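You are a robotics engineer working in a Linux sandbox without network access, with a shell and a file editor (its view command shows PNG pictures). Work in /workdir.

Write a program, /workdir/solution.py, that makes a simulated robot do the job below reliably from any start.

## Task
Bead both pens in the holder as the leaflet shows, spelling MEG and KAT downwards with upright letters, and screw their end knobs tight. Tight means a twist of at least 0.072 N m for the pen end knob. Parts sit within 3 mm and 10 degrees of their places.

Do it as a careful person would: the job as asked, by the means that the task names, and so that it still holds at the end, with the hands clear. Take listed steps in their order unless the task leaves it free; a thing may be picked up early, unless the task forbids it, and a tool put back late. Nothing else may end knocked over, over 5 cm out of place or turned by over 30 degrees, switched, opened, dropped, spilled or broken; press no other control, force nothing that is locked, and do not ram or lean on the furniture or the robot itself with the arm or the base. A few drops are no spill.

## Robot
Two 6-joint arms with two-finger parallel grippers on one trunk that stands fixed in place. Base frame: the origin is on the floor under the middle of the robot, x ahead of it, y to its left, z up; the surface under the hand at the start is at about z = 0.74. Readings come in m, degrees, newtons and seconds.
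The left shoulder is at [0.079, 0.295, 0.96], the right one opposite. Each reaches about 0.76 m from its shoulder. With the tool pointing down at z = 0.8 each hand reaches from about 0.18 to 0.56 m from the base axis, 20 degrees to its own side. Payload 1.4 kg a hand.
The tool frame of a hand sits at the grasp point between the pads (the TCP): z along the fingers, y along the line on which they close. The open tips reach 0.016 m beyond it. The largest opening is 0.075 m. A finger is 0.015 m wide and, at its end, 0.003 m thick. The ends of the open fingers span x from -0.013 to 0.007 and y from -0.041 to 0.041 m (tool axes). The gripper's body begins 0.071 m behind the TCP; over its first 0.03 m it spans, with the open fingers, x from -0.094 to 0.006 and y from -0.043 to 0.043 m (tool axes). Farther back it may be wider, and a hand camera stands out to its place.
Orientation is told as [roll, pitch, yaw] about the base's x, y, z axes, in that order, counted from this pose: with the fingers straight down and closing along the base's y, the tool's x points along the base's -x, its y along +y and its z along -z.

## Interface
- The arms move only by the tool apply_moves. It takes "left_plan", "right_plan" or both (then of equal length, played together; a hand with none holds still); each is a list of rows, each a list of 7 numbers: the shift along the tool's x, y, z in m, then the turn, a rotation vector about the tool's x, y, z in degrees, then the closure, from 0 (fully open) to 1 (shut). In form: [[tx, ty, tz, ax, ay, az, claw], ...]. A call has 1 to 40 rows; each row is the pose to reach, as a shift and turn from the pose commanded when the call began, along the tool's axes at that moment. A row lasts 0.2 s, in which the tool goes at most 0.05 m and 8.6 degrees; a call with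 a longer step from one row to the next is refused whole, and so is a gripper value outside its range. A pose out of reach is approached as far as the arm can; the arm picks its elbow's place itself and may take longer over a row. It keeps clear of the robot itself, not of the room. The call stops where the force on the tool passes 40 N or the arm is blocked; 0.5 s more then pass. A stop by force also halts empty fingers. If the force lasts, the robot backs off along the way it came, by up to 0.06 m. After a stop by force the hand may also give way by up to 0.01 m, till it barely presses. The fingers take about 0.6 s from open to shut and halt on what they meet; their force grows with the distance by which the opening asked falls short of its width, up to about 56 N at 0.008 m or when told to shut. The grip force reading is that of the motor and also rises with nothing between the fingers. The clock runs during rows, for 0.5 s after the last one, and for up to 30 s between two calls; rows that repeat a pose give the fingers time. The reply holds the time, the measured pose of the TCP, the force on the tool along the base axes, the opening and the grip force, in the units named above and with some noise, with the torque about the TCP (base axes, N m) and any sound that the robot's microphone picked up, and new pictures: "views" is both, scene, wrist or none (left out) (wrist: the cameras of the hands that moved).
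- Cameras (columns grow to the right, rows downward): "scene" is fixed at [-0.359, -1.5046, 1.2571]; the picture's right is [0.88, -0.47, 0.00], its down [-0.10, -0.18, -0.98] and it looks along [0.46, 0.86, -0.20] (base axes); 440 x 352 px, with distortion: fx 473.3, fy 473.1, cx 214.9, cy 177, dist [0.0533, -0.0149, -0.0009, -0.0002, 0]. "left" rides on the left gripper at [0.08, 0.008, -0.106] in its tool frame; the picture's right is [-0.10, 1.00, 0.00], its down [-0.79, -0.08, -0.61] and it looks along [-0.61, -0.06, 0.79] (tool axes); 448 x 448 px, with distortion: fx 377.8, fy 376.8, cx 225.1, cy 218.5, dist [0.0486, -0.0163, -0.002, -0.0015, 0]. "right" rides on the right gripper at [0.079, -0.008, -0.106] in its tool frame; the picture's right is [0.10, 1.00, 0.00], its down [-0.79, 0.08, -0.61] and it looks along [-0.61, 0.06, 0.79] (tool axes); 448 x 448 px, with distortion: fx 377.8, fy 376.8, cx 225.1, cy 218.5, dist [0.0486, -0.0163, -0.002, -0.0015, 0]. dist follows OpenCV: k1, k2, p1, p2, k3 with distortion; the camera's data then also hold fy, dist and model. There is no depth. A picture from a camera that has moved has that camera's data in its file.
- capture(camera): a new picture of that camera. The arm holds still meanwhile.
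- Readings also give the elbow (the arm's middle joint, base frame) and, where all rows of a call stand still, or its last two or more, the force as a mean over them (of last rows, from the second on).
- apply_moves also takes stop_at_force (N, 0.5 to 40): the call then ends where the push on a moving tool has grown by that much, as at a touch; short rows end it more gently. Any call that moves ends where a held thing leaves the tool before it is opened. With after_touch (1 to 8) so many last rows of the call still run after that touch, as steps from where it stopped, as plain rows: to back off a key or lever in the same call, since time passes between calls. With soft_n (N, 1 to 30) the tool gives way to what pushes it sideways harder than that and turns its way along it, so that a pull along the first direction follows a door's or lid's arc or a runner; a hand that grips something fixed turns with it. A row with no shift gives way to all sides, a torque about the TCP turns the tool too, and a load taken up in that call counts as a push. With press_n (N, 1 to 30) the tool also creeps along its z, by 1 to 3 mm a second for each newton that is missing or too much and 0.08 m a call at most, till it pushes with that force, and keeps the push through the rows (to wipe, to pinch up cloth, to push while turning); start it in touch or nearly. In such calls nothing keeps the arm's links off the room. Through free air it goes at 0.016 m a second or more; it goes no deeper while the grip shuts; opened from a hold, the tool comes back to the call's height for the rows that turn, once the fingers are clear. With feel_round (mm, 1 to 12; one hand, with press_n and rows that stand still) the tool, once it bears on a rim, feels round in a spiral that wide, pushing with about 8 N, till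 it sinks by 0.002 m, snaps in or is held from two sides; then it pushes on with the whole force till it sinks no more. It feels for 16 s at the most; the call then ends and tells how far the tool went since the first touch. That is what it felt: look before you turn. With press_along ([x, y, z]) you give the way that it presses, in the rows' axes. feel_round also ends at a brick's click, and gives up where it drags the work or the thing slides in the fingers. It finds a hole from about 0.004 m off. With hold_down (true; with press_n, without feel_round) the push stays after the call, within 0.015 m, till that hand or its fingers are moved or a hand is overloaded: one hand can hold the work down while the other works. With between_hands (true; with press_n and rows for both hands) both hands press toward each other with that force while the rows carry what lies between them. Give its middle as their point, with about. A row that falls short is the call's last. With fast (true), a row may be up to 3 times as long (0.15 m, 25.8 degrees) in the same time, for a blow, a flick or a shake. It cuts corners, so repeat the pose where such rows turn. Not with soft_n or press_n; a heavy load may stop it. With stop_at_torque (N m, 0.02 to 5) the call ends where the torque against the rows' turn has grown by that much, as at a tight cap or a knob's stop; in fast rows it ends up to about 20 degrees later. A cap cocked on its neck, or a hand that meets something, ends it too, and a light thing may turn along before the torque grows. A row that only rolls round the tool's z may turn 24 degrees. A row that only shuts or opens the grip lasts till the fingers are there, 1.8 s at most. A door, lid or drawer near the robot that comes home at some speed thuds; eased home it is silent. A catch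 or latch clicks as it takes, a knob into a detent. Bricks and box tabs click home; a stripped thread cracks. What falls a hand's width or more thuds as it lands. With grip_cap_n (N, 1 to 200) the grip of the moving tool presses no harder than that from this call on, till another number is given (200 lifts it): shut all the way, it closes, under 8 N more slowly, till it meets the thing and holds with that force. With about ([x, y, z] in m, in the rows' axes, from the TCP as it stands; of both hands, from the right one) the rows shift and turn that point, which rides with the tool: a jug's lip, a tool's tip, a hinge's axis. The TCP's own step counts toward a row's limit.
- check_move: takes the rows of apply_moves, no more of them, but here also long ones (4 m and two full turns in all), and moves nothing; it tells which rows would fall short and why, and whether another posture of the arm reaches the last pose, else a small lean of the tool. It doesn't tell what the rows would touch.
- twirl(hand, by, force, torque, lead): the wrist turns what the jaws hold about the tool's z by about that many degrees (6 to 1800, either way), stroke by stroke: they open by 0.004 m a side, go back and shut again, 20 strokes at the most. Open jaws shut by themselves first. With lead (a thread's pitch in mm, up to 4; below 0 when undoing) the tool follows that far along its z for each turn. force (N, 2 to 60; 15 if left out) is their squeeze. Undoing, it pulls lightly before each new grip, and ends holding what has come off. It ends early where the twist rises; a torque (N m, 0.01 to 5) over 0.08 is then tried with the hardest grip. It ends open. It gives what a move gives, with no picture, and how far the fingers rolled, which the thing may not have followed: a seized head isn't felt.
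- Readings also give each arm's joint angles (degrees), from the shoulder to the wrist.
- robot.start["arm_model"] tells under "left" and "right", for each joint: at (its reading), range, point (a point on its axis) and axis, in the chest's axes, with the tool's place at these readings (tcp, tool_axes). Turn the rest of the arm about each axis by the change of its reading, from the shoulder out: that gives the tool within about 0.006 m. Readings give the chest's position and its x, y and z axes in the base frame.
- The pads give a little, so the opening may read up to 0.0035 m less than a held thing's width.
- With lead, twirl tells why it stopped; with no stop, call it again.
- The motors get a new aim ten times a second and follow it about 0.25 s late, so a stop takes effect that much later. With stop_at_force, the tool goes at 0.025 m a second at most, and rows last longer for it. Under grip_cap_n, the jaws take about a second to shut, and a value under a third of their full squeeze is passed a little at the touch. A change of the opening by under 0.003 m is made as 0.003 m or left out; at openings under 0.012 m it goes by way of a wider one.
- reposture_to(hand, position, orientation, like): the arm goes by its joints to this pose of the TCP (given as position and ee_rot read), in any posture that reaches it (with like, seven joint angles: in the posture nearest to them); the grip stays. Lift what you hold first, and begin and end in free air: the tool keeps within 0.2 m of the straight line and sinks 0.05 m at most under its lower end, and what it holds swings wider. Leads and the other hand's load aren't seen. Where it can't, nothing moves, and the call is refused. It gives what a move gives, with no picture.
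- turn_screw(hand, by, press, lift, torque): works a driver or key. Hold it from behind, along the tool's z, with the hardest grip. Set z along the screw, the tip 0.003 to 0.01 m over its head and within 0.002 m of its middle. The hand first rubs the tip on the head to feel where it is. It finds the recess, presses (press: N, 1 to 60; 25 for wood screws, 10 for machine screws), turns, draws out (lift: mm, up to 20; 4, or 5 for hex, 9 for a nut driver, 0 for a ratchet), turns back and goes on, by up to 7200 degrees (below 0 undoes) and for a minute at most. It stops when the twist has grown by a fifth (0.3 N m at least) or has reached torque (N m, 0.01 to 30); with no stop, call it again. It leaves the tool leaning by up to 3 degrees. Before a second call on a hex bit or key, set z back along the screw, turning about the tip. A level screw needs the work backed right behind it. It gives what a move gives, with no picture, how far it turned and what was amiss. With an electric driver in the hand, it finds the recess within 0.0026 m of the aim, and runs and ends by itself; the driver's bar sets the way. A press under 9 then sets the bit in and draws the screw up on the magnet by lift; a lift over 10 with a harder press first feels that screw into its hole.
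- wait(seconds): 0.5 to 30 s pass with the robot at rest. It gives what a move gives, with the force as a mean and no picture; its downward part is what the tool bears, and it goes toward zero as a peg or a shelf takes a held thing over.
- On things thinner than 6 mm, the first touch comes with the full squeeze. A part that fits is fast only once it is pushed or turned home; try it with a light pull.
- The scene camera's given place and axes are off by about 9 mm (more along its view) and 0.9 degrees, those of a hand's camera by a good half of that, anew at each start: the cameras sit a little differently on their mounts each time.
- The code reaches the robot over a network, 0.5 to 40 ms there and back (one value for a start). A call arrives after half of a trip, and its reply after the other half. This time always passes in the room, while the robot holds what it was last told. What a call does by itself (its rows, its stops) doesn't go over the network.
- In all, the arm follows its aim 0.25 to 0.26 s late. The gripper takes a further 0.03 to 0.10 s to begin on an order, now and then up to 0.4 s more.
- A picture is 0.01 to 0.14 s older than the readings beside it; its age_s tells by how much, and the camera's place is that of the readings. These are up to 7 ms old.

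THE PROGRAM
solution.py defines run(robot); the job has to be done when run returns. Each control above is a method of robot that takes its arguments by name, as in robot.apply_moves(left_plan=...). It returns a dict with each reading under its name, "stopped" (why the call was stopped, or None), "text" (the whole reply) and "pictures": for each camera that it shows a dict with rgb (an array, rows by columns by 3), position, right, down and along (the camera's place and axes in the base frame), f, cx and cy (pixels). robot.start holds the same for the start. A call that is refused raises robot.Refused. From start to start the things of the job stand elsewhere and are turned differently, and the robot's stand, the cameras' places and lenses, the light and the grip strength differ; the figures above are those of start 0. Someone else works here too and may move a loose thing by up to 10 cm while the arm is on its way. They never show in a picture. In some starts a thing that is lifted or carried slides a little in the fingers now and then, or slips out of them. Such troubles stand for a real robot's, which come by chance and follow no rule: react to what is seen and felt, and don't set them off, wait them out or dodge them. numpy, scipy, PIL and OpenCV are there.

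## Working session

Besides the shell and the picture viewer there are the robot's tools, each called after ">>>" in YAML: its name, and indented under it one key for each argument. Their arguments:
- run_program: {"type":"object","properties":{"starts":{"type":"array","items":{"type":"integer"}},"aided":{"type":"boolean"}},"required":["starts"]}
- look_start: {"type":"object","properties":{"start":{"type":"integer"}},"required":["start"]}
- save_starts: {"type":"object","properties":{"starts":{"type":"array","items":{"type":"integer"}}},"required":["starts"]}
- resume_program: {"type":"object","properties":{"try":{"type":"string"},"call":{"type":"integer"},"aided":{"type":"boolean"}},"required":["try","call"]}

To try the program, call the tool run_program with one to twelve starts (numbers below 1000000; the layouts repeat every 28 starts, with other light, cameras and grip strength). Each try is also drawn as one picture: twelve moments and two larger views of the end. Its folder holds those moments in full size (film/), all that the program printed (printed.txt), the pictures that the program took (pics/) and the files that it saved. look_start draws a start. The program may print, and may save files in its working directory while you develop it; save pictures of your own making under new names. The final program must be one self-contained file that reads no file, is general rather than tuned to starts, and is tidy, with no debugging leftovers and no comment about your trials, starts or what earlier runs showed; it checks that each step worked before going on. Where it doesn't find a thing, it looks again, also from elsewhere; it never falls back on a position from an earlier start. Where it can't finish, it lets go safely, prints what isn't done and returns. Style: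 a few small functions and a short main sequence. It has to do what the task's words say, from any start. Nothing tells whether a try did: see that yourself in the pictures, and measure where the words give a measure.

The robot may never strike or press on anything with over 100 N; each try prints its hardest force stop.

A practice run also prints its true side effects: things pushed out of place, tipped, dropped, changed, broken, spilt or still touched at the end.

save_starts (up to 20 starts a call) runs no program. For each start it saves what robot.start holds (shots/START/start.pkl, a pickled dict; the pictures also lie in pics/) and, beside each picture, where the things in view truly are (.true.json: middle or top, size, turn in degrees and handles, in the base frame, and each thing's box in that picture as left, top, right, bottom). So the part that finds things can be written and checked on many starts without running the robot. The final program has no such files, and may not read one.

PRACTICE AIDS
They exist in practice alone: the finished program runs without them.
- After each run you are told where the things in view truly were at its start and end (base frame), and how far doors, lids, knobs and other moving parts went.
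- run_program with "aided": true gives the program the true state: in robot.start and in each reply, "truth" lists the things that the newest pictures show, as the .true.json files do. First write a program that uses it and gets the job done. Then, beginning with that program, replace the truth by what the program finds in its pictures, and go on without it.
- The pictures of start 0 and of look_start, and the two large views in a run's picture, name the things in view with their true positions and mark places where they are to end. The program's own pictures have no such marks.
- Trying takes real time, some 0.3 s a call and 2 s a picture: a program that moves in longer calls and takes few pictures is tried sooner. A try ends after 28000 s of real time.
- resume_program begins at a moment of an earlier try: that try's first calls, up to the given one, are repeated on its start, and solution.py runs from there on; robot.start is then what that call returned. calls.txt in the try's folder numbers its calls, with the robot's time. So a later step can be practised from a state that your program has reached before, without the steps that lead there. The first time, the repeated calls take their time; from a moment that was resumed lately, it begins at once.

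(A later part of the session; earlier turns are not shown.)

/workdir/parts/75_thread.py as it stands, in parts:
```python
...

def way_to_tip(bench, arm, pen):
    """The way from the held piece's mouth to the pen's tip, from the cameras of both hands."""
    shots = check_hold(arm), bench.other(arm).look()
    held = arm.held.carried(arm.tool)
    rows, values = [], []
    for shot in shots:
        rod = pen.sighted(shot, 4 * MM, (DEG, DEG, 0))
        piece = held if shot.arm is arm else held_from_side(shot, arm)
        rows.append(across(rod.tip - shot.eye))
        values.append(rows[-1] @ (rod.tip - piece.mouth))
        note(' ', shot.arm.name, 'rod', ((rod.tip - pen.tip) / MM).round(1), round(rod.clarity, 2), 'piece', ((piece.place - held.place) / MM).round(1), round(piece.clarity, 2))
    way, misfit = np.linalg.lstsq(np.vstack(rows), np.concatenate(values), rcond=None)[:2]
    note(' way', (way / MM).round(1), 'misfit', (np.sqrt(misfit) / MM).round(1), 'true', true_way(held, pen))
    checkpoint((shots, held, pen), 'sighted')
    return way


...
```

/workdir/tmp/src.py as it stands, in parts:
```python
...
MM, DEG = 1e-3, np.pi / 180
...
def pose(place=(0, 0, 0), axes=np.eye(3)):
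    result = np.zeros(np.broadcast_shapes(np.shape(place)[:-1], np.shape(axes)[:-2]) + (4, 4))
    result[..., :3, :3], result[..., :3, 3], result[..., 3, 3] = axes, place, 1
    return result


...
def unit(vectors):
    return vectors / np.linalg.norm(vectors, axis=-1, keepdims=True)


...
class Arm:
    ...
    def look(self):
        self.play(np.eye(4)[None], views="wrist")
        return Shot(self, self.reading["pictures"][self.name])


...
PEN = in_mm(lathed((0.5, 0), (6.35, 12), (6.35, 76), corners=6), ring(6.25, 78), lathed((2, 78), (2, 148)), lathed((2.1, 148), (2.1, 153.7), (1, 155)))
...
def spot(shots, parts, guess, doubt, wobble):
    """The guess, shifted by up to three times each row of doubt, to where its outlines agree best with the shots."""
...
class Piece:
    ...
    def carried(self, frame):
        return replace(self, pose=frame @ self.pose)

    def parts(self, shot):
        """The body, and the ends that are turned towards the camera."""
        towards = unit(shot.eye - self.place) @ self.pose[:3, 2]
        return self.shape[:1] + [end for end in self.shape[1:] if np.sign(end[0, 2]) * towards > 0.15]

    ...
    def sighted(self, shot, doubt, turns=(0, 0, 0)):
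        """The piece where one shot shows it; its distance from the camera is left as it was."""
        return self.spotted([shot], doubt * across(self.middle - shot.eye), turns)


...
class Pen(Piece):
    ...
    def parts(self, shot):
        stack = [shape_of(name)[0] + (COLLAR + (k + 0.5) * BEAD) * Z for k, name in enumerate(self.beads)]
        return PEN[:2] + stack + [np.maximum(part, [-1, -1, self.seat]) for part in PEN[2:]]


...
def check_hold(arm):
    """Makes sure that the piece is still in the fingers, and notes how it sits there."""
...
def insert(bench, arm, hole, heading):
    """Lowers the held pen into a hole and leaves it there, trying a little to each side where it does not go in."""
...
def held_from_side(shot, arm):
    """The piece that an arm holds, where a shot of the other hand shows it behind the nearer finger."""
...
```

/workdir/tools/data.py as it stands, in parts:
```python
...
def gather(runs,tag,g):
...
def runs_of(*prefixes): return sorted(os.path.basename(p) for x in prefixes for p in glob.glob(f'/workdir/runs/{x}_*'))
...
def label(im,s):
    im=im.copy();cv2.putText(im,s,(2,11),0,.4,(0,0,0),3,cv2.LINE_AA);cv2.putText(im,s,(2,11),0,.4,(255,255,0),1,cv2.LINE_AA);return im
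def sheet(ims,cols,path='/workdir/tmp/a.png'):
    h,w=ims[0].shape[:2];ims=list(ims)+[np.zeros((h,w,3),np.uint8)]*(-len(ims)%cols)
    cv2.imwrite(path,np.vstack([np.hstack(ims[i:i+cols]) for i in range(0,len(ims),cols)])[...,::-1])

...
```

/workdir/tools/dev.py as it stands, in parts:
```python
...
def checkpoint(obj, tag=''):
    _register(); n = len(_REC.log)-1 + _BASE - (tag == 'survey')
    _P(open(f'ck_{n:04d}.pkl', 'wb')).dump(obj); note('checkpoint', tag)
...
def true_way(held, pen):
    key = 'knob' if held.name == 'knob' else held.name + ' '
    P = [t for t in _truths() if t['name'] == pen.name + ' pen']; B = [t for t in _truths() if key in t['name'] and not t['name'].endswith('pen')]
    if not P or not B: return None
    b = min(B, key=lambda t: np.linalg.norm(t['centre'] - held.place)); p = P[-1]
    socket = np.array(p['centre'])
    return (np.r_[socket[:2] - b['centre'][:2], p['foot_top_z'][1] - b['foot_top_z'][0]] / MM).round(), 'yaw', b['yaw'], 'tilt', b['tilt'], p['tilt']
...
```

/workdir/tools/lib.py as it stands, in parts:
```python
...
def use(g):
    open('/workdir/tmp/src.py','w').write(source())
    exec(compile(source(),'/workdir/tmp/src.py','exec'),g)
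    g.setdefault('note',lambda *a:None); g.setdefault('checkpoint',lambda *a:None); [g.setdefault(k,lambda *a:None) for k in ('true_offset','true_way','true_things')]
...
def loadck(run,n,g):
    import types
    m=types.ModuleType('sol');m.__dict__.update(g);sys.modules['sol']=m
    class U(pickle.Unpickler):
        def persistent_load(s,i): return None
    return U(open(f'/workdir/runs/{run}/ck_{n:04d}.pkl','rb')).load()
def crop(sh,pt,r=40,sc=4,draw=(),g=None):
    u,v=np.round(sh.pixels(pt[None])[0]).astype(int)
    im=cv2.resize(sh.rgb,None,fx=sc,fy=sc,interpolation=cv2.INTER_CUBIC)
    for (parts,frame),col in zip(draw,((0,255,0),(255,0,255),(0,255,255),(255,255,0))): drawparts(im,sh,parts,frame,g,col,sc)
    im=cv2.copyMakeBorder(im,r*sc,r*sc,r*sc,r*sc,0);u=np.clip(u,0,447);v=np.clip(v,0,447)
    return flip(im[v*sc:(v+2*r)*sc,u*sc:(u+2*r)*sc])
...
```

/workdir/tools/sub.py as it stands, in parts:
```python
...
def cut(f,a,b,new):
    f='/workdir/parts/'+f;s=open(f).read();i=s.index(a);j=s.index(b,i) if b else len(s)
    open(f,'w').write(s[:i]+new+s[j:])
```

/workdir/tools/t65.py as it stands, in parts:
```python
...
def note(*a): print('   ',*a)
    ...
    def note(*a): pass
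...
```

```bash
cd /workdir; cat tools/t65.py; cat tools/dev.py; cat tools/lib.py; cat tools/data.py; cat tools/build.sh tools/sub.py tools/brief.sh tools/sh.sh
```

```text
import sys,time; sys.path.insert(0,'/workdir/tools')
from data import *
use(globals())
def note(*a): print('   ',*a)
def fix(*ps):
    for p in ps: p.clarity=0;p.sure=False
mode=sys.argv[1];runs=runs_of(*sys.argv[2:])
if mode=='sighted':
    def note(*a): pass
    for run,c,(shots,held,pen),T in gather(runs,'sighted',globals()):
        fix(held,pen);own,side=shots;arm=own.arm;fix(arm.held)
        class B: 
            def other(s,a): return side.arm
        arm.look=lambda:own;side.arm.look=lambda:side
        N=[];note=lambda *a:N.append(a)
        old=[l for l in open(f'runs/{run}/notes.txt') if l.startswith(f'[{c}]  way')][0]
        w=way_to_tip(B(),arm,pen)
        o=np.array(old.split('[')[2].split(']')[0].split(),float)
        cl=[N[0][-4]]+[x for a in N[1:3] for x in (a[4],a[7])]
        if np.abs(w/MM-o).max()>.7 or min(cl)<.35: print(run[-2:],c,held.name,(w/MM).round(1),o,old[old.index('true'):][12:34],np.array(cl),N[-1][3])
if mode=='sits':
    for run,c,(shots,goal,seen),T in gather(runs,'sits',globals()):
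        fix(goal);inspect=lambda *a:shots
        st=[x for x in cks(run,'step') if x<c][-1];b,_=loadck(run,st,globals())
        t=nearest(T,goal.place,.02) if not isinstance(goal,Pen) else None
        print(run[-2:],c,goal.name,(t['name'][:6],t['centre'][2],round(goal.place[2],3)) if t else None,end='')
        if isinstance(goal,Pen): r=stands_in_holder(b,goal)
        else:
            pen=min(b.pens.values(),key=lambda p:np.linalg.norm(p.place[:2]-goal.place[:2]));fix(pen);r=is_threaded(b,pen,goal.name)
if mode=='capped':
    for run,c,(shots,pen,seen),T in gather(runs,'capped',globals()):
        fix(pen);look_round=lambda *a:shots
        st=[x for x in cks(run,'step') if x<c][-1];b,_=loadck(run,st,globals())
        cubes_on(b,b.left,pen);print([(t['name'][:5],t['yaw']) for t in T if np.hypot(*(t['centre']-pen.place)[:2])<.02])


# ================= development wrapper (not part of the final program)
import pickle as _pk, time as _tm, os as _os, traceback as _tb, builtins as _bi
np.set_printoptions(precision=4, suppress=True, linewidth=220)
class _Rec:
    def __init__(s, robot):
        s._r = robot; s.start = robot.start; s.Refused = robot.Refused; s.log = [('start', {}, robot.start)]; s.notes = []
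    def __getattr__(s, name):
        def call(*a, **k):
            r = getattr(s._r, name)(*a, **k)
            s.log.append((name, k, r))
            return r
        return call
_REC = None
def note(*a):
    _REC.notes.append(f'[{len(_REC.log)-1 + _BASE}] ' + ' '.join(str(x) for x in a))
import sys as _sys, types as _ty
def _register():
    m = _ty.ModuleType('sol'); m.__dict__.update(globals()); _sys.modules['sol'] = m
    for c in list(globals().values()):
        if isinstance(c, type) and c.__module__ == globals().get('__name__', 'builtins') and c.__name__ in ('Arm', 'Shot', 'Box', 'Piece', 'Bench', 'Pen', 'Grasp', 'Trouble'): c.__module__ = 'sol'
class _P(_pk.Pickler):
    def persistent_id(s, o): return 'robot' if isinstance(o, _Rec) else None
class _U(_pk.Unpickler):
    def persistent_load(s, i): return _REC
def checkpoint(obj, tag=''):
    _register(); n = len(_REC.log)-1 + _BASE - (tag == 'survey')
    _P(open(f'ck_{n:04d}.pkl', 'wb')).dump(obj); note('checkpoint', tag)
def restore(run, n):
    global _BASE
    _register(); _BASE = n; _REC.log[0][1]['base'] = n
    return _U(open(f'/workdir/runs/{run}/ck_{n:04d}.pkl', 'rb')).load()
def true_offset(piece):
    key = piece.name + ' pen' if piece.shape is PEN else 'knob' if piece.name == 'knob' else piece.name + ' '
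    place = piece.point(PEN_LENGTH / 2) if piece.shape is PEN else piece.place
    T = [t for n, k, r in _REC.log[-1:] for t in r.get('truth', []) if key in t['name'] and (piece.shape is PEN or not t['name'].endswith('pen'))]
    if not T: return None
    t = min(T, key=lambda t: np.linalg.norm(t['centre'] - place))
    return ((t['centre'] - place) / MM).round(), 'yaw', t['yaw'], round(yaw_of(piece.pose) / DEG), 'tilt', t['tilt'], round(np.arccos(np.clip(piece.pose[2, 2], -1, 1)) / DEG)
def _truths(): return [t for n, k, r in _REC.log[-2:] for t in r.get('truth', [])]
def true_way(held, pen):
    key = 'knob' if held.name == 'knob' else held.name + ' '
    P = [t for t in _truths() if t['name'] == pen.name + ' pen']; B = [t for t in _truths() if key in t['name'] and not t['name'].endswith('pen')]
    if not P or not B: return None
    b = min(B, key=lambda t: np.linalg.norm(t['centre'] - held.place)); p = P[-1]
    socket = np.array(p['centre'])
    return (np.r_[socket[:2] - b['centre'][:2], p['foot_top_z'][1] - b['foot_top_z'][0]] / MM).round(), 'yaw', b['yaw'], 'tilt', b['tilt'], p['tilt']
def true_things(pen):
    T = {(t['name'], round(t['centre'][2], 2)): t for t in _truths() if np.hypot(*(t['centre'] - pen.place)[:2]) < .02}
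    return [(t['name'].split()[0], t['foot_top_z'][0], t['yaw'], t['tilt']) for t in sorted(T.values(), key=lambda t: t['centre'][2])]
def final_report(bench):
    if 'truth' not in _REC.start: return
    park(bench)
    for pen in bench.pens.values():
        arm = bench.left
        travel(bench, arm, viewpoints(bench, arm, pen.point(.12), FAR, 45 * DEG, bench.heading)[0]); arm.look()
        note('RESULT', pen.name, true_things(pen))
def truth(name):
    return [t for n, k, r in _REC.log[-1:] for t in r.get('truth', []) if name in t['name']]
Shot.__getstate__ = lambda s: {k: v for k, v in s.__dict__.items() if k not in ('lab', 'slopes', 'clear', 'spottiness')}
_BASE = 0
_run = run
def run(robot):
    global _REC
    _REC = _Rec(robot); t0 = _tm.time()
    try:
        globals().get('experiment', _run)(_REC)
    except Exception:
        note(_tb.format_exc()); _bi.print(_tb.format_exc()[-500:])
    finally:
        for n, k, r in _REC.log:
            for p in r.get('pictures', {}).values():
                if not isinstance(p['rgb'], bytes): p['rgb'] = cv2.imencode('.png', p['rgb'])[1].tobytes()
        _pk.dump(_REC.log, open('log.pkl', 'wb'))
        open('notes.txt', 'w').write('\n'.join(_REC.notes) + '\n')
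        _bi.print('real', round(_tm.time() - t0), 's; pictures', sum(len(r.get('pictures', {})) for n, k, r in _REC.log))
import sys,pickle,glob,json,os,numpy as np,cv2
sys.path.insert(0,'/workdir/tools')
from mont import mont
from plot import scat
np.set_printoptions(precision=4,suppress=True,linewidth=220)
def loadlog(run):
    L=pickle.load(open(f'/workdir/runs/{run}/log.pkl','rb'))
    for n,k,r in L:
        for p in r.get('pictures',{}).values():
            if isinstance(p['rgb'],bytes): p['rgb']=cv2.imdecode(np.frombuffer(p['rgb'],np.uint8),1)
    return L
def source():
    return ''.join(open(f).read() for f in sorted(glob.glob('/workdir/parts/*.py')))
def use(g):
    open('/workdir/tmp/src.py','w').write(source())
    exec(compile(source(),'/workdir/tmp/src.py','exec'),g)
    g.setdefault('note',lambda *a:None); g.setdefault('checkpoint',lambda *a:None); [g.setdefault(k,lambda *a:None) for k in ('true_offset','true_way','true_things')]
def flip(im): return np.ascontiguousarray(im[::-1,::-1])
class FakeRobot:
    def __init__(s,start): s.start=start
def survey_of(run,g):
    """arms, shots, truth of a recorded run"""
    L=loadlog(run);rb=FakeRobot(L[0][2]);arms=[g['Arm'](rb,'left'),g['Arm'](rb,'right')];shots=[];truth={}
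    for n,k,r in L:
        for t in r.get('truth',[]): truth[(t['name'],tuple(np.round(t['centre'],2)))]=t
        if n=='start': continue
        for a in arms:
            if a.name in r.get('pictures',{}): a.reading=r;shots.append(g['Shot'](a,r['pictures'][a.name]))
    return arms,shots,list(truth.values())
S12=[0,3,4,7,9,10,11,19,22,24,25,26]
N12=[1,5,6,8,12,13,14,15,16,17,18,20]
def runof(s): return f'010_start{s}' if s in S12 else f'011_start{s}'
def drawparts(im,sh,parts,frame,g,col=(255,0,0),sc=1):
    for part in parts:
        hull=cv2.convexHull(((sh.pixels(g['carry'](frame,part))+.5)*sc-.5).astype(np.float32))
        cv2.polylines(im,[np.round(hull*16).astype(np.int32)],True,col,1,cv2.LINE_AA,4)
def shape_of(t,g):
    n=t['name']
    return g['CUBE'] if 'letter' in n else g['ROUND'] if 'round' in n else g['KNOB'] if 'knob' in n else None
def savecal(s,arms,shots,truth):
    for a in arms: a.robot=a.reading=None
    for x in shots:
        for k in ('lab','slopes','clear'): x.__dict__.pop(k,None)
    pickle.dump((arms,shots,truth),open(f'/workdir/tmp/cal_{s}.pkl','wb'))
def loadcal(s): return pickle.load(open(f'/workdir/tmp/cal_{s}.pkl','rb'))
def rigid(A,B):
    from scipy.spatial.transform import Rotation
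    a,b=A.mean(0),B.mean(0);R=Rotation.align_vectors(B-b,A-a)[0]
    return R,b-a,(R.apply(A-a)+b-B)
def goldshots(s,g):
    """survey shots with cameras anchored on the truth"""
    arms,shots,truth=survey_of(runof(s),g);G=pickle.load(open(f'/workdir/tmp/goldC_{s}.pkl','rb'))
    for a,m in zip(arms,G[4]): a.mount=m
    for x,c in zip(shots,G[0]): x.tool=c@np.linalg.inv(x.arm.mount)
    return arms,shots,truth
def loadck(run,n,g):
    import types
    m=types.ModuleType('sol');m.__dict__.update(g);sys.modules['sol']=m
    class U(pickle.Unpickler):
        def persistent_load(s,i): return None
    return U(open(f'/workdir/runs/{run}/ck_{n:04d}.pkl','rb')).load()
def crop(sh,pt,r=40,sc=4,draw=(),g=None):
    u,v=np.round(sh.pixels(pt[None])[0]).astype(int)
    im=cv2.resize(sh.rgb,None,fx=sc,fy=sc,interpolation=cv2.INTER_CUBIC)
    for (parts,frame),col in zip(draw,((0,255,0),(255,0,255),(0,255,255),(255,255,0))): drawparts(im,sh,parts,frame,g,col,sc)
    im=cv2.copyMakeBorder(im,r*sc,r*sc,r*sc,r*sc,0);u=np.clip(u,0,447);v=np.clip(v,0,447)
    return flip(im[v*sc:(v+2*r)*sc,u*sc:(u+2*r)*sc])
def cks(run,tag):
    return [int(l[1:l.index(']')]) for l in open(f'/workdir/runs/{run}/notes.txt') if l.strip().endswith('checkpoint '+tag)]
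def ideal_bench(L,g,pens_in=True):
    """a bench built from the true places of a layout, with ideal arms"""
    T=pickle.load(open('/workdir/tmp/truths.pkl','rb'))[L];H=pickle.load(open('/workdir/tmp/holders.pkl','rb'))
    pose,turn,Z,Y,DEG=(g[k] for k in 'pose turn Z Y DEG'.split())
    b=g['Bench'](FakeRobot(pickle.load(open(f'/workdir/shots/{L}/start.pkl','rb'))))
    get=lambda n:[t for t in T if n in t['name']]
    if L==9: b.holder=pose((.357,.385,.786),turn(Z,45*DEG))
    else:
        hx,hy=H[L][0][:2,3] if L in H else (.505,.05)
        b.holder=pose((hx+.003,round(hy/.05)*.05,.786))
    r=get('pen rack');r=r[0] if r else dict(centre=[.52,.19,.76],yaw=-90)
    b.rack=pose((*r['centre'][:2],.78),turn(Z,(r['yaw']+90)*DEG))
    r=get('peg board');r=r[0] if r else dict(centre=g['carry'](b.holder,np.array([[.015,-.2,0]]))[0],yaw=-90)
    b.board=pose((*r['centre'][:2],.748),turn(Z,(r['yaw']+90)*DEG))
    for t in T:
        if _shape_of(t,g) is None: continue
        n='knob' if 'knob' in t['name'] else t['name'].split()[0]
        b.pieces.append(g['Piece'](n,pose(t['centre'],turn(Z,t['yaw']*DEG)@turn(Y,(90 if t['tilt']>20 else 0)*DEG)),1.5))
    for k,n in enumerate(('pink','teal')):
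        b.pens[n]=g['Pen'](n,pose(g['carry'](b.holder,g['SOCKETS'])[k]-.04*Z,b.holder[:3,:3]) if pens_in else pose(g['carry'](b.rack,g['RACK_HOLES'])[k]-.034*Z,b.rack[:3,:3]))
    for a in b.arms:
        m=a.motors_for(g['resting'](a))
        ja=np.insert(m/DEG*[-a.side,1,1,1,a.side,a.side]+[0,0,90,90,90,0],2,0)
        a.reading=dict(a.reading);a.reading[f'{a.name}_joint angles']=ja
    return b
_shape_of=shape_of
"""datasets from the checkpoints of aided runs"""
from lib import *
def rawlog(run): return pickle.load(open(f'/workdir/runs/{run}/log.pkl','rb'))
def gather(runs,tag,g):
    out=[]
    for run in runs:
        log=rawlog(run);base=log[0][1].get('base',0)
        for c in cks(run,tag):
            try: d=loadck(run,c,g)
            except Exception as e: continue
            if not isinstance(d[0],(list,tuple)): continue
            T=[t for n,k,r in log[max(c-base-5,0):c-base+1] for t in r.get('truth',[])]
            T=list({(t['name'],tuple(np.round(t['centre'],2))):t for t in T}.values())
            out.append((run,c,d,T))
    return out
def runs_of(*prefixes): return sorted(os.path.basename(p) for x in prefixes for p in glob.glob(f'/workdir/runs/{x}_*'))
def kind(t):
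    n=t['name']; return 'knob' if 'knob' in n else n.split()[0]
def nearest(T,place,within=.02):
    T=[t for t in T if ('bead' in t['name'] and 'board' not in t['name']) or 'knob' in t['name']]
    if not T: return None
    t=min(T,key=lambda t:np.linalg.norm(t['centre']-place))
    return t if np.linalg.norm(t['centre']-place)<within else None
def label(im,s):
    im=im.copy();cv2.putText(im,s,(2,11),0,.4,(0,0,0),3,cv2.LINE_AA);cv2.putText(im,s,(2,11),0,.4,(255,255,0),1,cv2.LINE_AA);return im
def sheet(ims,cols,path='/workdir/tmp/a.png'):
    h,w=ims[0].shape[:2];ims=list(ims)+[np.zeros((h,w,3),np.uint8)]*(-len(ims)%cols)
    cv2.imwrite(path,np.vstack([np.hstack(ims[i:i+cols]) for i in range(0,len(ims),cols)])[...,::-1])

def survey_shots(run,c,g):
    b,shots=loadck(run,c,g)
    if isinstance(shots,list): return b,shots
    shots=[]
    for n,k,r in loadlog(run)[1:c+1]:
        for a in b.arms:
            if a.name in r.get('pictures',{}): a.reading=r;shots.append(g['Shot'](a,r['pictures'][a.name]))
    return b,shots
#!/bin/bash
# build.sh [experiment file]: development build
cd /workdir; cat parts/*.py tools/dev.py $1 > solution.py; python3 -m py_compile solution.py
def sub(f,*pairs):
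    f='/workdir/parts/'+f;s=open(f).read()
    for a,b in zip(pairs[::2],pairs[1::2]):
        assert a in s,(f,a)
        s=s.replace(a,b)
    open(f,'w').write(s)
def cut(f,a,b,new):
    f='/workdir/parts/'+f;s=open(f).read();i=s.index(a);j=s.index(b,i) if b else len(s)
    open(f,'w').write(s[:i]+new+s[j:])
#!/bin/bash
# brief.sh RUN [extra grep -v pattern]
grep -v "checkpoint\|  grasp\|\] piece\|rod \[\|\] hold\|\] lower\| way \|\] block\|\] pen \|finger str\|calibration\|\] left \[\|\] right \[\|${2:-zzzz}" runs/$1/notes.txt | grep -v "^ \|^Trace\|^$" | sed "s/array(//; s/'yaw', //; s/'tilt', //; s/  */ /g; s/\[ /[/g" | cut -c1-170
sh () 
{ 
    awk -v lo=$2 -v hi=$3 '{ if (match($0,/^\[[0-9]+\]/)) { c=substr($0,2,RLENGTH-2)+0; if (c>=lo && c<=hi) print } }' runs/$1/notes.txt | grep -v checkpoint | sed "s/array(//; s/'yaw', //; s/'tilt', //; s/  */ /g; s/\[ /[/g" | cut -c1-190
}
```

```bash
cd /workdir; time python3 tools/t65.py sighted 024 2>&1 | head -70
```

```text
28 267 white [ 0.4  0.1 -4.6] [ 0.4  0.1 -4.6] [-2.,  1., -3.]), 'yaw [0.52 0.52 0.52 0.45 0.31] [0.4]
28 270 white [-0.  -0.3 13.2] [-0.7 -0.7 16.1] [-2.,  1., 15.]), 'yaw [0.39 0.33 0.39 0.28 0.45] [1.6]
28 300 black [-0.3  0.3 11. ] [-1.2 -1.3 17.4] [-2., -1., 14.]), 'yaw [0.61 0.33 0.61 0.3  0.65] [2.2]
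28 362 green [-1.5 -0.4 12.5] [-1.6 -0.4 12.7] [-2.,  0., 12.]), 'yaw [0.79 0.34 0.79 0.37 0.64] [0.2]
28 436 blue [ 0.8  0.4 14.8] [ 0.7  0.4 14.8] [-1.,  0., 14.]), 'yaw [0.64 0.34 0.64 0.33 0.57] [1.2]
29 129 white [ -4.   -0.9 -14.3] [ -4.2  -1.3 -16.7] [ -2.,   0., -16.]), ' [0.38 0.31 0.38 0.61 0.45] [4.]
29 140 white [-1.6  1.2 -6.4] [-1.7  1.2 -6.4] [ 1.,  2., -6.]), 'yaw [0.48 0.61 0.48 0.56 0.33] [0.2]
29 154 white [ -3.1  -1.2 -14.9] [ -3.1  -1.3 -16.3] [ -1.,  -1., -15.]), ' [0.44 0.43 0.44 0.57 0.47] [2.2]
29 184 white [ -3.   -0.8 -10.8] [ -2.9  -1.1 -12.7] [ -1.,   0., -12.]), ' [0.42 0.39 0.42 0.62 0.42] [2.5]
29 195 white [-1.   0.4 -5. ] [-0.8  0.3 -6.6] [ 1.,  1., -6.]), 'yaw [0.36 0.53 0.36 0.62 0.38] [2.1]
29 199 white [ 0.7 -0.1 -7.3] [ 0.4 -0.8 -4.5] [ 3.,  0., -4.]), 'yaw [0.45 0.59 0.45 0.6  0.56] [3.9]
29 208 white [ -4.4  -0.9 -14. ] [ -4.8  -1.4 -16.6] [ -2.,  -1., -16.]), ' [0.39 0.35 0.39 0.61 0.45] [4.]
29 272 black [ 0.5 -0.5 -4.7] [ 0.8 -0.4 -3.3] [ 1., -1., -3.]), 'yaw [0.57 0.43 0.57 0.59 0.66] [0.2]
29 276 black [-0.4 -0.9 -5.4] [-0.1 -0.6 -3.5] [ 0., -2., -4.]), 'yaw [0.57 0.43 0.57 0.58 0.64] [0.]
29 279 black [-0.7 -0.4  7.6] [-0.5 -0.6 12.5] [ 0., -1., 13.]), 'yaw [0.59 0.27 0.59 0.63 0.66] [2.7]
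33 347 black [-0.4 -0.9 10.1] [-0.2  0.2 13.4] [ 0.,  1., 15.]), 'yaw [0.52 0.42 0.52 0.43 0.65] [5.1]
34 150 white [-0.4  0.4  8.8] [-0.4 -0.2 11.7] [-1., -1., 12.]), 'yaw [0.62 0.41 0.62 0.49 0.61] [4.2]
35 132 white [-1.4 -0.4 -2.3] [-1.5 -0.4 -2.3] [-3.,  0., -2.]), 'yaw [0.61 0.53 0.61 0.29 0.66] [0.]
35 143 white [ 0.8 -0.7 12.2] [-2.  -0.2 14. ] [ 0.,  0., 14.]), 'yaw [0.49 0.47 0.49 0.13 0.67] [1.9]
35 198 green [ 0.6 -0.2 -3.3] [ 0.5 -0.3 -3.2] [-2.,  0., -3.]), 'yaw [0.8  0.54 0.8  0.33 0.58] [0.4]
35 201 green [-2.2  0.  12.3] [-2.4 -0.  12.6] [-3.,  1., 12.]), 'yaw [0.73 0.41 0.73 0.23 0.58] [0.4]
35 224 blue [  3.8  -0.2 -15.6] [  4.1  -0.2 -14.9] [  3.,   0., -15.]), ' [0.82 0.36 0.82 0.33 0.61] [0.1]
35 230 blue [ 0.3  0.6 -4.6] [ 0.4  0.6 -4.4] [-1.,  0., -3.]), 'yaw [0.81 0.33 0.81 0.27 0.59] [0.3]
35 233 blue [-0.4 -0.2  9.6] [-3.8  0.7 13.6] [-1.,  0., 13.]), 'yaw [0.72 0.29 0.72 0.36 0.6 ] [5.]
36 145 white [ -0.2   1.6 -15.3] [ -0.1   1.6 -16.2] [ -1.,   2., -15.]), ' [0.56 0.57 0.56 0.59 0.3 ] [0.1]
36 357 purple [ 1.6 -0.6 -4.8] [ 1.3 -0.6 -4.8] [ 5.,  0., -6.]), 'yaw [0.77 0.53 0.77 0.48 0.33] [1.2]
36 385 purple [ 1.2 -1.3 -6.6] [ 1.1 -1.3 -6.7] [ 5., -1., -7.]), 'yaw [0.8  0.58 0.8  0.44 0.32] [1.2]
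36 389 purple [ 5.  -0.1 -4.1] [ 0.2 -0.  -3.1] [ 4.,  0., -4.]), 'yaw [0.78 0.52 0.78 0.44 0.61] [0.]
36 395 purple [ 4.3  1.3 -9.9] [  4.4   1.4 -10.1] [  8.,   1., -11.]), ' [0.8  0.6  0.8  0.46 0.34] [1.]
36 401 purple [ 1.4 -2.1 -3.4] [ 1.3 -2.  -3.3] [ 5., -2., -4.]), 'yaw [0.78 0.52 0.78 0.44 0.32] [1.3]
36 420 purple [ 0.4  0.8 -2.6] [ 0.4  0.9 -2.6] [ 4.,  1., -3.]), 'yaw [0.78 0.5  0.78 0.47 0.31] [1.2]
36 439 purple [ 0.4 -0.5 -8.8] [ 0.6 -0.5 -9.3] [ 8.,  0., -9.]), 'yaw [0.77 0.61 0.77 0.52 0.32] [1.2]
36 450 purple [ 0.1  1.3 -3.3] [ 0.2  1.4 -3.9] [ 7.,  2., -4.]), 'yaw [0.81 0.53 0.81 0.55 0.34] [0.8]
36 814 knob [ -0.5  -8.2 -12.9] [ -0.5  -8.1 -13.6] [ -3.,  -3., -12.]), ' [0.48 0.43 0.48 0.36 0.24] [1.3]
36 819 knob [ 0.1  0.1 -2.8] [ 0.2  0.2 -3.1] [-2.,  5., -2.]), 'yaw [0.38 0.44 0.38 0.31 0.18] [1.3]
36 822 knob [0.2 0.4 0.6] [ 0.   0.9 -1.2] [-3.,  5.,  0.]), 'yaw [0.29 0.46 0.29 0.31 0.01] [0.]
36 846 knob [  4.   -1.6 -14.9] [ -4.6  -1.2 -14.5] [-88.,  25., 163.]), ' [0.34 0.32 0.34 0.4  0.2 ] [0.1]
36 857 knob [ 1.1 -0.3 -4. ] [ 1.2 -0.  -4.4] [-88.,  25., 163.]), ' [0.42 0.27 0.42 0.39 0.41] [0.4]
36 862 knob [-0.7 -0.3 -4.5] [-0.6 -0.3 -4.7] [-88.,  25., 163.]), ' [0.42 0.34 0.42 0.39 0.4 ] [0.]
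36 865 knob [ 1.1 -1.2  3. ] [ 1.8 -0.2  1. ] [-86.,  25., 163.]), ' [0.37 0.18 0.37 0.36 0.27] [2.8]
36 904 knob [-4.   0.3 -3.1] [-0.1  0.  -4.2] [-3.,  1., -4.]), 'yaw [0.49 0.55 0.49 0.5  0.48] [0.9]
36 907 knob [-0.4 -0.4  2.4] [-0.3 -0.2  4. ] [-2.,  0.,  3.]), 'yaw [0.44 0.51 0.44 0.48 0.12] [0.2]
40 367 black [-0.5 -0.8 -4.6] [-0.2 -1.3 -3. ] [ 1., -1., -4.]), 'yaw [0.53 0.56 0.53 0.71 0.59] [0.5]
40 373 black [-0.1  0.3 -4.8] [ 0.1 -0.1 -3.3] [ 2.,  0., -4.]), 'yaw [0.54 0.59 0.54 0.7  0.59] [0.3]
real	0m29.216s
user	0m27.669s
sys	0m2.582s
```

```bash
cd /workdir; sed -n 1,45p tmp/parts_ctx5/75_thread.py; grep -n "def spot" -A22 tmp/parts_ctx5/35_fit.py; grep -n "def sighted" -A12 tmp/parts_ctx5/*.py | head -40
```

```text
# ---------------------------------------------------------------- threading

def held_from_side(shot, arm):
    """The piece that an arm holds, where a shot of the other hand shows it behind the nearer finger."""
    fingers = both_fingers(FINGER, arm.read("grip_width"))
    tool = spot(shot, fingers + [carry(arm.held.pose, arm.held.shape[0])], arm.tool, 8 * MM)
    nearer = fingers[int((shot.eye - tool[:3, 3]) @ tool[:3, 1] < 0)::2]
    shot.clear = shot.clear * cv2.erode(shot.without(nearer, tool), np.ones((3, 3), np.uint8))
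    return arm.held.carried(tool).spotted(shot, 3 * MM)


def sighted(bench, arm, pen):
    """The way from the held piece's mouth to the pen's tip, from the cameras of both hands."""
    shots = check_hold(arm), bench.other(arm).look()
    held = arm.held.carried(arm.tool)
    rows, values = [], []
    for shot in shots:
        rod = pen.spotted(shot, 8 * MM, (DEG, DEG, 0))
        piece = held if shot.arm is arm else held_from_side(shot, arm)
        rows.append(across(rod.tip - shot.eye))
        values.append(rows[-1] @ (rod.tip - piece.mouth))
        note(' ', shot.arm.name, 'rod', ((rod.tip - pen.tip) / MM).round(1), round(rod.strength, 2), 'piece', ((piece.place - held.place) / MM).round(1), round(piece.strength, 2))
    way, misfit = np.linalg.lstsq(np.vstack(rows), np.concatenate(values), rcond=None)[:2]
    note(' way', (way / MM).round(1), 'misfit', (np.sqrt(misfit) / MM).round(1), 'true', true_way(held, pen))
    checkpoint((shots, held, pen), 'sighted')
    return way


def line_up(bench, arm, pen, gap=4 * MM):
    """Brings the held piece upright and square just over a pen's tip, with the other hand watching from the side.

    Returns the tool pose at which the piece's mouth meets the tip.
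    """
    travel(bench, arm, holding_up(arm, pen.tip + 12 * MM * Z, bench.heading), but=pen)
    watcher = bench.other(arm)
    watcher.claw = 0.9
    travel(bench, watcher, viewpoints(bench, watcher, pen.tip, FAR, 50 * DEG, [bench.heading + arm.side * 50 * DEG])[0])
    for _ in range(5):
        way = sighted(bench, arm, pen)
        on_tip = holding_up(arm, arm.held.carried(arm.tool).mouth + way, bench.heading)
        if np.linalg.norm((way + gap * Z) * [1, 1, 0.3]) < 0.8 * MM:
            break
        arm.settle(raised(on_tip, gap), within=0.5 * MM)
    return on_tip

52:def spot(shot, parts, guess, reach):
53-    """The guess, shifted across the view by up to reach, to where a shape's outlines meet the strongest edges."""
54-    points, normals = outline(shot, parts, guess)
55-    if not len(points):
56-        return guess
57-    points = carry(guess, points)
58-    pixel = (points.mean(0) - shot.eye) @ shot.camera[:3, 2] / shot.lens[0, 0]
59-    steps = np.arange(-int(reach / pixel), int(reach / pixel) + 1)
60-    shifts = np.array(list(product(steps, steps)))
61-    scores = np.log1p(shot.edges(shot.pixels(points) + shifts[:, None], normals)).mean(1)
62-    best = shifts[np.argmax(scores - 0.2 * (shifts ** 2).sum(1) * (pixel / reach) ** 2)]
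63-    return pose(shot.camera[:3, :2] @ best * pixel) @ guess
64-
65-
66-def upright(across, up=0.0, yaw=0.0, lean=0.0):
67-    """The doubt about a standing thing's pose."""
68-    return np.array([across, across, up, lean, lean, yaw])
69-
70-
tmp/parts_ctx5/75_thread.py:12:def sighted(bench, arm, pen):
tmp/parts_ctx5/75_thread.py-13-    """The way from the held piece's mouth to the pen's tip, from the cameras of both hands."""
tmp/parts_ctx5/75_thread.py-14-    shots = check_hold(arm), bench.other(arm).look()
tmp/parts_ctx5/75_thread.py-15-    held = arm.held.carried(arm.tool)
tmp/parts_ctx5/75_thread.py-16-    rows, values = [], []
tmp/parts_ctx5/75_thread.py-17-    for shot in shots:
tmp/parts_ctx5/75_thread.py-18-        rod = pen.spotted(shot, 8 * MM, (DEG, DEG, 0))
tmp/parts_ctx5/75_thread.py-19-        piece = held if shot.arm is arm else held_from_side(shot, arm)
tmp/parts_ctx5/75_thread.py-20-        rows.append(across(rod.tip - shot.eye))
tmp/parts_ctx5/75_thread.py-21-        values.append(rows[-1] @ (rod.tip - piece.mouth))
tmp/parts_ctx5/75_thread.py-22-        note(' ', shot.arm.name, 'rod', ((rod.tip - pen.tip) / MM).round(1), round(rod.strength, 2), 'piece', ((piece.place - held.place) / MM).round(1), round(piece.strength, 2))
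tmp/parts_ctx5/75_thread.py-23-    way, misfit = np.linalg.lstsq(np.vstack(rows), np.concatenate(values), rcond=None)[:2]
tmp/parts_ctx5/75_thread.py-24-    note(' way', (way / MM).round(1), 'misfit', (np.sqrt(misfit) / MM).round(1), 'true', true_way(held, pen))
```

```bash
cd /workdir; cat > tools/t66.py <<'E'
import sys; sys.path.insert(0,'/workdir/tools')
from data import *
use(globals())
ims=[]
for a in sys.argv[1:]:
    run,c=a.rsplit(':',1);c=int(c);run=run if '_' in run else '024_start'+run
    shots,held,pen=loadck(run,c,globals())
    for p in (held,pen,shots[0].arm.held): p.clarity=0;p.sure=False
    arm=shots[0].arm
    for shot in shots:
        rod=pen.sighted(shot,4*MM,(DEG,DEG,0))
        piece=held if shot.arm is arm else held_from_side(shot,arm)
        im=crop(shot,rod.tip-10*MM*Z,90 if shot.arm is arm else 60,2 if shot.arm is arm else 3,[(rod.parts(shot),rod.pose),(piece.parts(shot),piece.pose)],globals())
        ims.append(label(im,f'{a} {((rod.tip-pen.tip)/MM).round(1)} {rod.clarity:.2f} {piece.clarity:.2f}'))
sheet(ims,4)
E
python3 tools/t66.py 29:272 29:199 36:389 36:904 36:439 29:129
```

```text
(no output)
```

View /workdir/tmp/a.png

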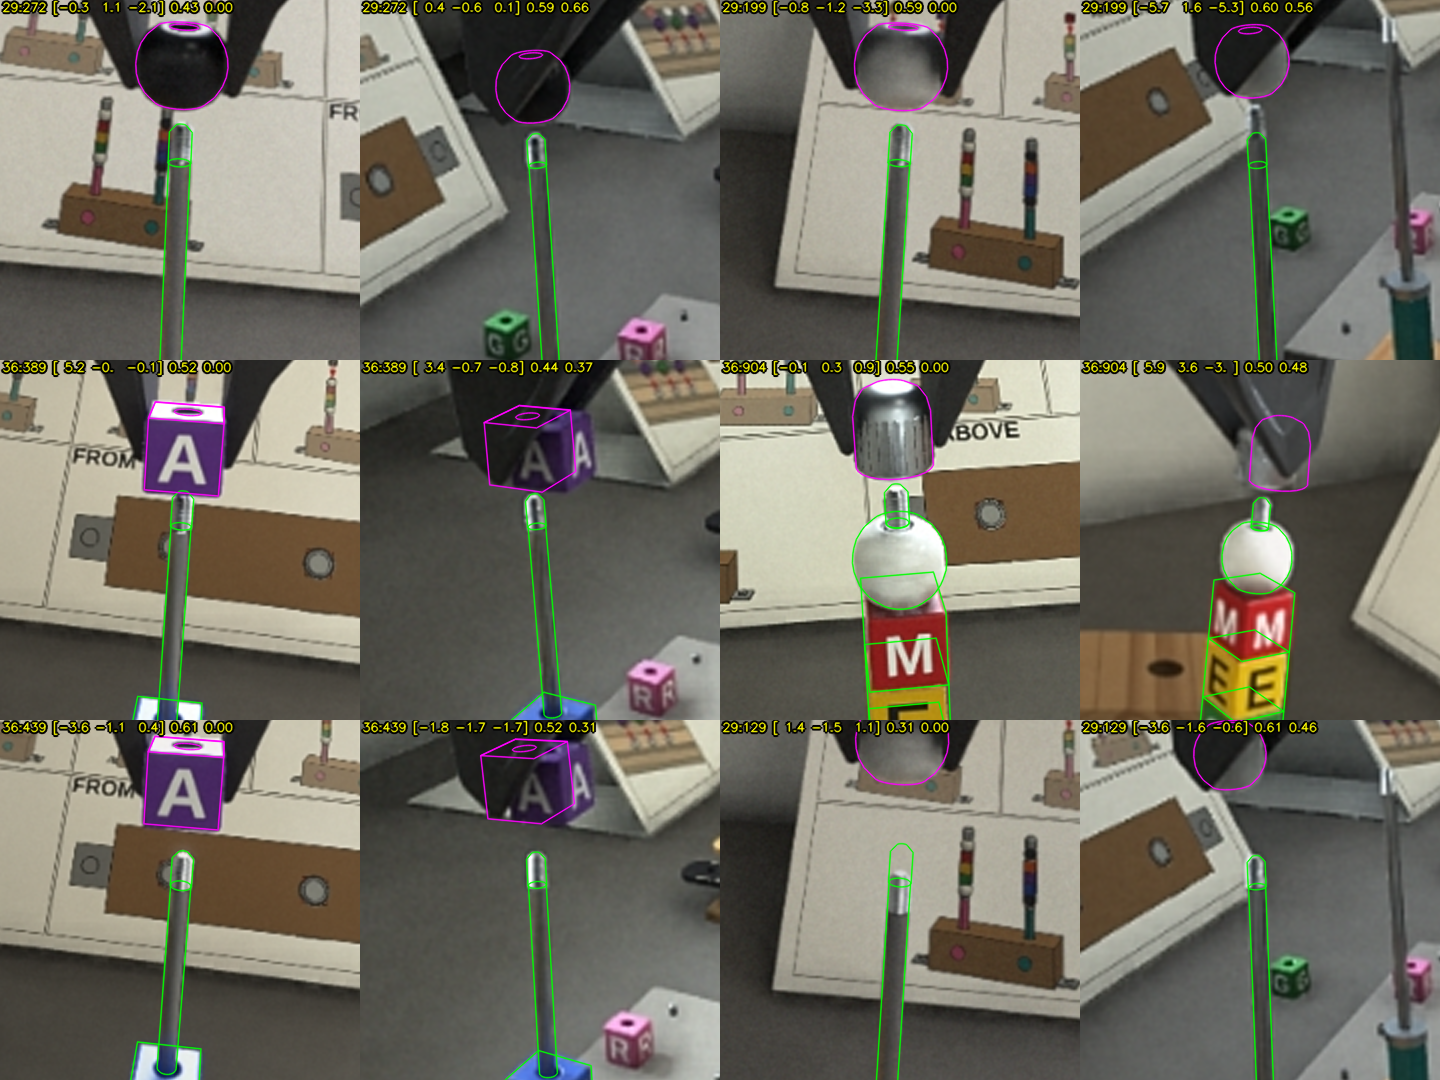

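```bash
cd /workdir; cat > tools/ed.py <<'E'
from sub import *
cut('75_thread.py','def way_to_tip','def line_up','''def tip_in(shot, pen):
    """Where a shot shows a pen's tip."""
    rod = pen.sighted(shot, 4 * MM, (DEG, DEG, 0))
    return replace(rod, pose=spot([shot], PEN[-1:], rod.pose, 2 * MM * rod.pose[None, :3, 2], 0)).tip


def way_to_tip(bench, arm, pen):
    """The way from the held piece's mouth to the pen's tip, from the cameras of both hands; heights in them count less."""
    shots = check_hold(arm), bench.other(arm).look()
    held = arm.held.carried(arm.tool)
    rows, values = [], []
    for shot in shots:
        tip, piece = tip_in(shot, pen), held if shot.arm is arm else held_from_side(shot, arm)
        sideways = unit(np.cross(tip - shot.eye, Z))
        rows.append(np.array([sideways, 0.1 * np.cross(sideways, unit(tip - shot.eye))]))
        values.append(rows[-1] @ (tip - piece.mouth))
        note(' ', shot.arm.name, 'rod', ((tip - pen.tip) / MM).round(1), 0, 'piece', ((piece.place - held.place) / MM).round(1), round(piece.clarity, 2))
    way, misfit = np.linalg.lstsq(np.vstack(rows), np.concatenate(values), rcond=None)[:2]
    note(' way', (way / MM).round(1), 'misfit', (10 * np.sqrt(misfit) / MM).round(1), 'true', true_way(held, pen))
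    checkpoint((shots, held, pen), 'sighted')
    return way


''')
E
(cd tools; python3 ed.py); cat > tools/t67.py <<'E'
import sys,re; sys.path.insert(0,'/workdir/tools')
from data import *
use(globals())
def fix(*ps):
    for p in ps: p.clarity=getattr(p,'clarity',0);p.sure=False
R=[]
for run,c,(shots,held,pen),T in gather(runs_of(*sys.argv[1:]),'sighted',globals()):
    fix(held,pen);own,side=shots;arm=own.arm;fix(arm.held)
    class B: 
        def other(s,a): return side.arm
    arm.look=lambda:own;side.arm.look=lambda:side
    N=[];note=lambda *a:N.append(a)
    old=[l for l in open(f'runs/{run}/notes.txt') if l.startswith(f'[{c}]  way')][0]
    w=way_to_tip(B(),arm,pen)/MM
    o=np.array(old.split('[')[2].split(']')[0].split(),float)
    try: t=np.array(old.split('[')[3].split(']')[0].split(','),float)
    except Exception: continue
    if abs(t).max()>30: continue
    R.append(np.r_[w,o,t])
    if t[2]<0 and (np.abs(w-o).max()>1 or abs(w[2]-t[2])>1.6) or t[2]>0 and np.hypot(*w[:2])>2: print(run[-2:],c,held.name,w.round(1),o,t,N[-1][3],N[0][-4],N[2][7])
R=np.array(R);pre=R[:,8]<0
print(len(R),'new-true',(R[pre,:3]-R[pre,6:]).mean(0),(R[pre,:3]-R[pre,6:]).std(0),'old-true',(R[pre,3:6]-R[pre,6:]).std(0))
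E
python3 tools/t67.py 024
```

```text
Traceback (most recent call last):
  File "/workdir/tools/t67.py", line 20, in <module>
    if t[2]<0 and (np.abs(w-o).max()>1 or abs(w[2]-t[2])>1.6) or t[2]>0 and np.hypot(*w[:2])>2: print(run[-2:],c,held.name,w.round(1),o,t,N[-1][3],N[0][-4],N[2][7])
       ~^^^
IndexError: index 2 is out of bounds for axis 0 with size 1
```

```bash
cd /workdir; sed -i "s/old.split('\[')\[3\].split(']')\[0\].split(',')/old.split('array([')[1].split(']')[0].split(',')/" tools/t67.py; python3 tools/t67.py 024
```

```text
28 267 white [ 0.4  0.1 -4.8] [ 0.4  0.1 -4.6] [-2.  1. -3.] [0.5] 0.52 0.31
28 506 purple [ 1.   1.6 -3.4] [ 1.3  1.5 -2.2] [ 1.  0. -2.] [1.4] 0.82 0.61
28 600 orange [-0.1  0.2 -5.1] [ 0.1  0.1 -3.3] [ 0. -2. -2.] [2.6] 0.74 0.64
29 129 white [ -4.4  -1.4 -14. ] [ -4.2  -1.3 -16.7] [ -2.   0. -16.] [3.8] 0.38 0.45
29 154 white [ -3.3  -1.4 -14.7] [ -3.1  -1.3 -16.3] [ -1.  -1. -15.] [2.] 0.44 0.47
29 184 white [ -3.1  -1.1 -10.9] [ -2.9  -1.1 -12.7] [ -1.   0. -12.] [2.5] 0.42 0.42
29 195 white [-1.   0.1 -5. ] [-0.8  0.3 -6.6] [ 1.  1. -6.] [1.6] 0.36 0.38
29 199 white [ 0.7 -0.7 -8. ] [ 0.4 -0.8 -4.5] [ 3.  0. -4.] [4.8] 0.45 0.56
29 208 white [ -4.8  -1.4 -14. ] [ -4.8  -1.4 -16.6] [ -2.  -1. -16.] [4.1] 0.39 0.45
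29 272 black [ 0.5 -0.5 -4.5] [ 0.8 -0.4 -3.3] [ 1. -1. -3.] [0.5] 0.57 0.66
29 276 black [-0.4 -0.9 -5.2] [-0.1 -0.6 -3.5] [ 0. -2. -4.] [0.3] 0.57 0.64
35 127 white [  3.3   1.2 -14.7] [  3.1   1.2 -15. ] [  0.  -1. -13.] [0.9] 0.58 0.41
35 201 green [-2.2  0.1  6.6] [-2.4 -0.  12.6] [-3.  1. 12.] [0.2] 0.73 0.58
36 190 black [-0.2 -0.  -4.9] [ 0.1 -0.  -4.5] [-1.  0. -3.] [0.9] 0.54 0.51
36 349 purple [  4.6   1.3 -11.8] [  4.5   1.3 -11.9] [  8.   2. -14.] [0.6] 0.8 0.45
36 374 purple [ 5.1  1.5 -9.4] [ 5.1  1.4 -9.2] [  9.   1. -12.] [0.9] 0.8 0.4
36 389 purple [ 5.  -0.1 -5. ] [ 0.2 -0.  -3.1] [ 4.  0. -4.] [1.2] 0.78 0.61
36 557 red [-2.2  0.4  7.9] [-2.2  0.4 12. ] [ 1.  2. 12.] [2.1] 0.8 0.63
36 904 knob [-4.2  0.4 -3.1] [-0.1  0.  -4.2] [-3.  1. -4.] [0.9] 0.49 0.48
40 367 black [-0.5 -0.9 -4.4] [-0.2 -1.3 -3. ] [ 1. -1. -4.] [0.2] 0.53 0.59
40 373 black [-0.1  0.3 -4.6] [ 0.1 -0.1 -3.3] [ 2.  0. -4.] [0.] 0.54 0.59
134 new-true [-0.7842 -0.0987 -0.3666] [2.372  1.2286 0.9319] old-true [2.3973 1.1892 0.7655]
```

```bash
cd /workdir; sed -i 's/rod.pose, 2 \* MM \* rod.pose\[None, :3, 2\], 0)/rod.pose, 4 * MM * rod.pose[None, :3, 2], 0)/' parts/75_thread.py; python3 tools/t67.py 024
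```

```text
28 261 white [ 2.5 -0.6 -9.8] [ 2.5 -0.6 -9.3] [ 0.  0. -8.] [1.] 0.49 0.43
28 267 white [ 0.4  0.1 -5.3] [ 0.4  0.1 -4.6] [-2.  1. -3.] [1.1] 0.52 0.31
28 297 black [-0.2  0.3 -7. ] [-0.2  0.  -3.4] [-1.  0. -3.] [5.7] 0.62 0.61
28 506 purple [ 0.8  1.5 -0. ] [ 1.3  1.5 -2.2] [ 1.  0. -2.] [7.1] 0.82 0.61
28 510 purple [-1.2 -0.4  1.9] [-0.8 -0.4 -3.2] [-1. -2. -3.] [5.8] 0.81 0.62
28 522 purple [-1.2 -0.5  1.3] [-0.7 -0.6 -5. ] [ 0. -2. -5.] [7.1] 0.81 0.61
28 600 orange [-0.1  0.2 -7.2] [ 0.1  0.1 -3.3] [ 0. -2. -2.] [5.3] 0.74 0.64
29 129 white [ -4.3  -1.4 -10.8] [ -4.2  -1.3 -16.7] [ -2.   0. -16.] [8.8] 0.38 0.45
29 154 white [ -3.3  -1.4 -15.1] [ -3.1  -1.3 -16.3] [ -1.  -1. -15.] [2.] 0.44 0.47
29 184 white [ -3.1  -1.1 -10.6] [ -2.9  -1.1 -12.7] [ -1.   0. -12.] [2.8] 0.42 0.42
29 208 white [ -4.8  -1.4 -10.7] [ -4.8  -1.4 -16.6] [ -2.  -1. -16.] [7.8] 0.39 0.45
29 272 black [ 0.5 -0.5 -4.7] [ 0.8 -0.4 -3.3] [ 1. -1. -3.] [0.2] 0.57 0.66
29 276 black [-0.4 -0.9 -5.4] [-0.1 -0.6 -3.5] [ 0. -2. -4.] [0.] 0.57 0.64
35 127 white [  3.3   1.2 -14.7] [  3.1   1.2 -15. ] [  0.  -1. -13.] [0.9] 0.58 0.41
35 201 green [-2.3  0.1  6.2] [-2.4 -0.  12.6] [-3.  1. 12.] [0.] 0.73 0.58
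36 145 white [ -0.2   1.6 -15.1] [ -0.1   1.6 -16.2] [ -1.   2. -15.] [0.4] 0.56 0.3
36 190 black [-0.2 -0.  -4.6] [ 0.1 -0.  -4.5] [-1.  0. -3.] [0.6] 0.54 0.51
36 265 blue [0.3 0.8 3.7] [ 0.1  0.9 -2.3] [-1.  2. -2.] [7.8] 0.8 0.51
36 349 purple [  4.6   1.3 -12. ] [  4.5   1.3 -11.9] [  8.   2. -14.] [0.9] 0.8 0.45
36 374 purple [ 5.1  1.5 -9.4] [ 5.1  1.4 -9.2] [  9.   1. -12.] [0.9] 0.8 0.4
36 389 purple [ 5.  -0.1 -4.8] [ 0.2 -0.  -3.1] [ 4.  0. -4.] [1.] 0.78 0.61
36 557 red [-2.1  0.5  5.4] [-2.2  0.4 12. ] [ 1.  2. 12.] [0.2] 0.8 0.63
36 904 knob [-4.2  0.4 -3.1] [-0.1  0.  -4.2] [-3.  1. -4.] [0.9] 0.49 0.48
40 367 black [-0.5 -0.9 -4.4] [-0.2 -1.3 -3. ] [ 1. -1. -4.] [0.2] 0.53 0.59
40 373 black [-0.1  0.3 -4.6] [ 0.1 -0.1 -3.3] [ 2.  0. -4.] [0.] 0.54 0.59
134 new-true [-0.7895 -0.1004 -0.1247] [2.3734 1.2295 1.5808] old-true [2.3973 1.1892 0.7655]
```

```bash
cd /workdir; python3 - <<'E'
import re,glob,numpy as np
for f in sorted(glob.glob('runs/024_*/notes.txt')):
    L=[l for l in open(f) if ' rod [' in l]
    if not L: continue
    v=np.array([l.split('rod [')[1].split(']')[0].split() for l in L],float)
    print(f[5:16],len(v)//2,'own z',v[::2,2].mean().round(1),v[::2,2].std().round(1),'side z',v[1::2,2].mean().round(1),v[1::2,2].std().round(1),'lat',np.abs(v[::2,1]).max(),np.hypot(*v[1::2,:2].T).max().round(1))
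E
```

```text
024_start28 31 own z 0.7 1.8 side z -1.0 0.5 lat 4.0 5.3
024_start29 21 own z -2.6 1.6 side z -0.5 0.6 lat 2.7 4.8
024_start33 5 own z -0.4 0.6 side z -0.9 0.1 lat 2.2 1.4
024_start34 4 own z -0.0 0.2 side z -0.6 0.4 lat 0.7 2.2
024_start35 11 own z 0.7 1.0 side z -1.4 0.5 lat 1.8 4.7
024_start36 62 own z -0.5 1.2 side z -1.4 0.9 lat 4.8 6.5
024_start40 5 own z -1.0 1.5 side z -1.3 0.4 lat 2.7 3.6
```

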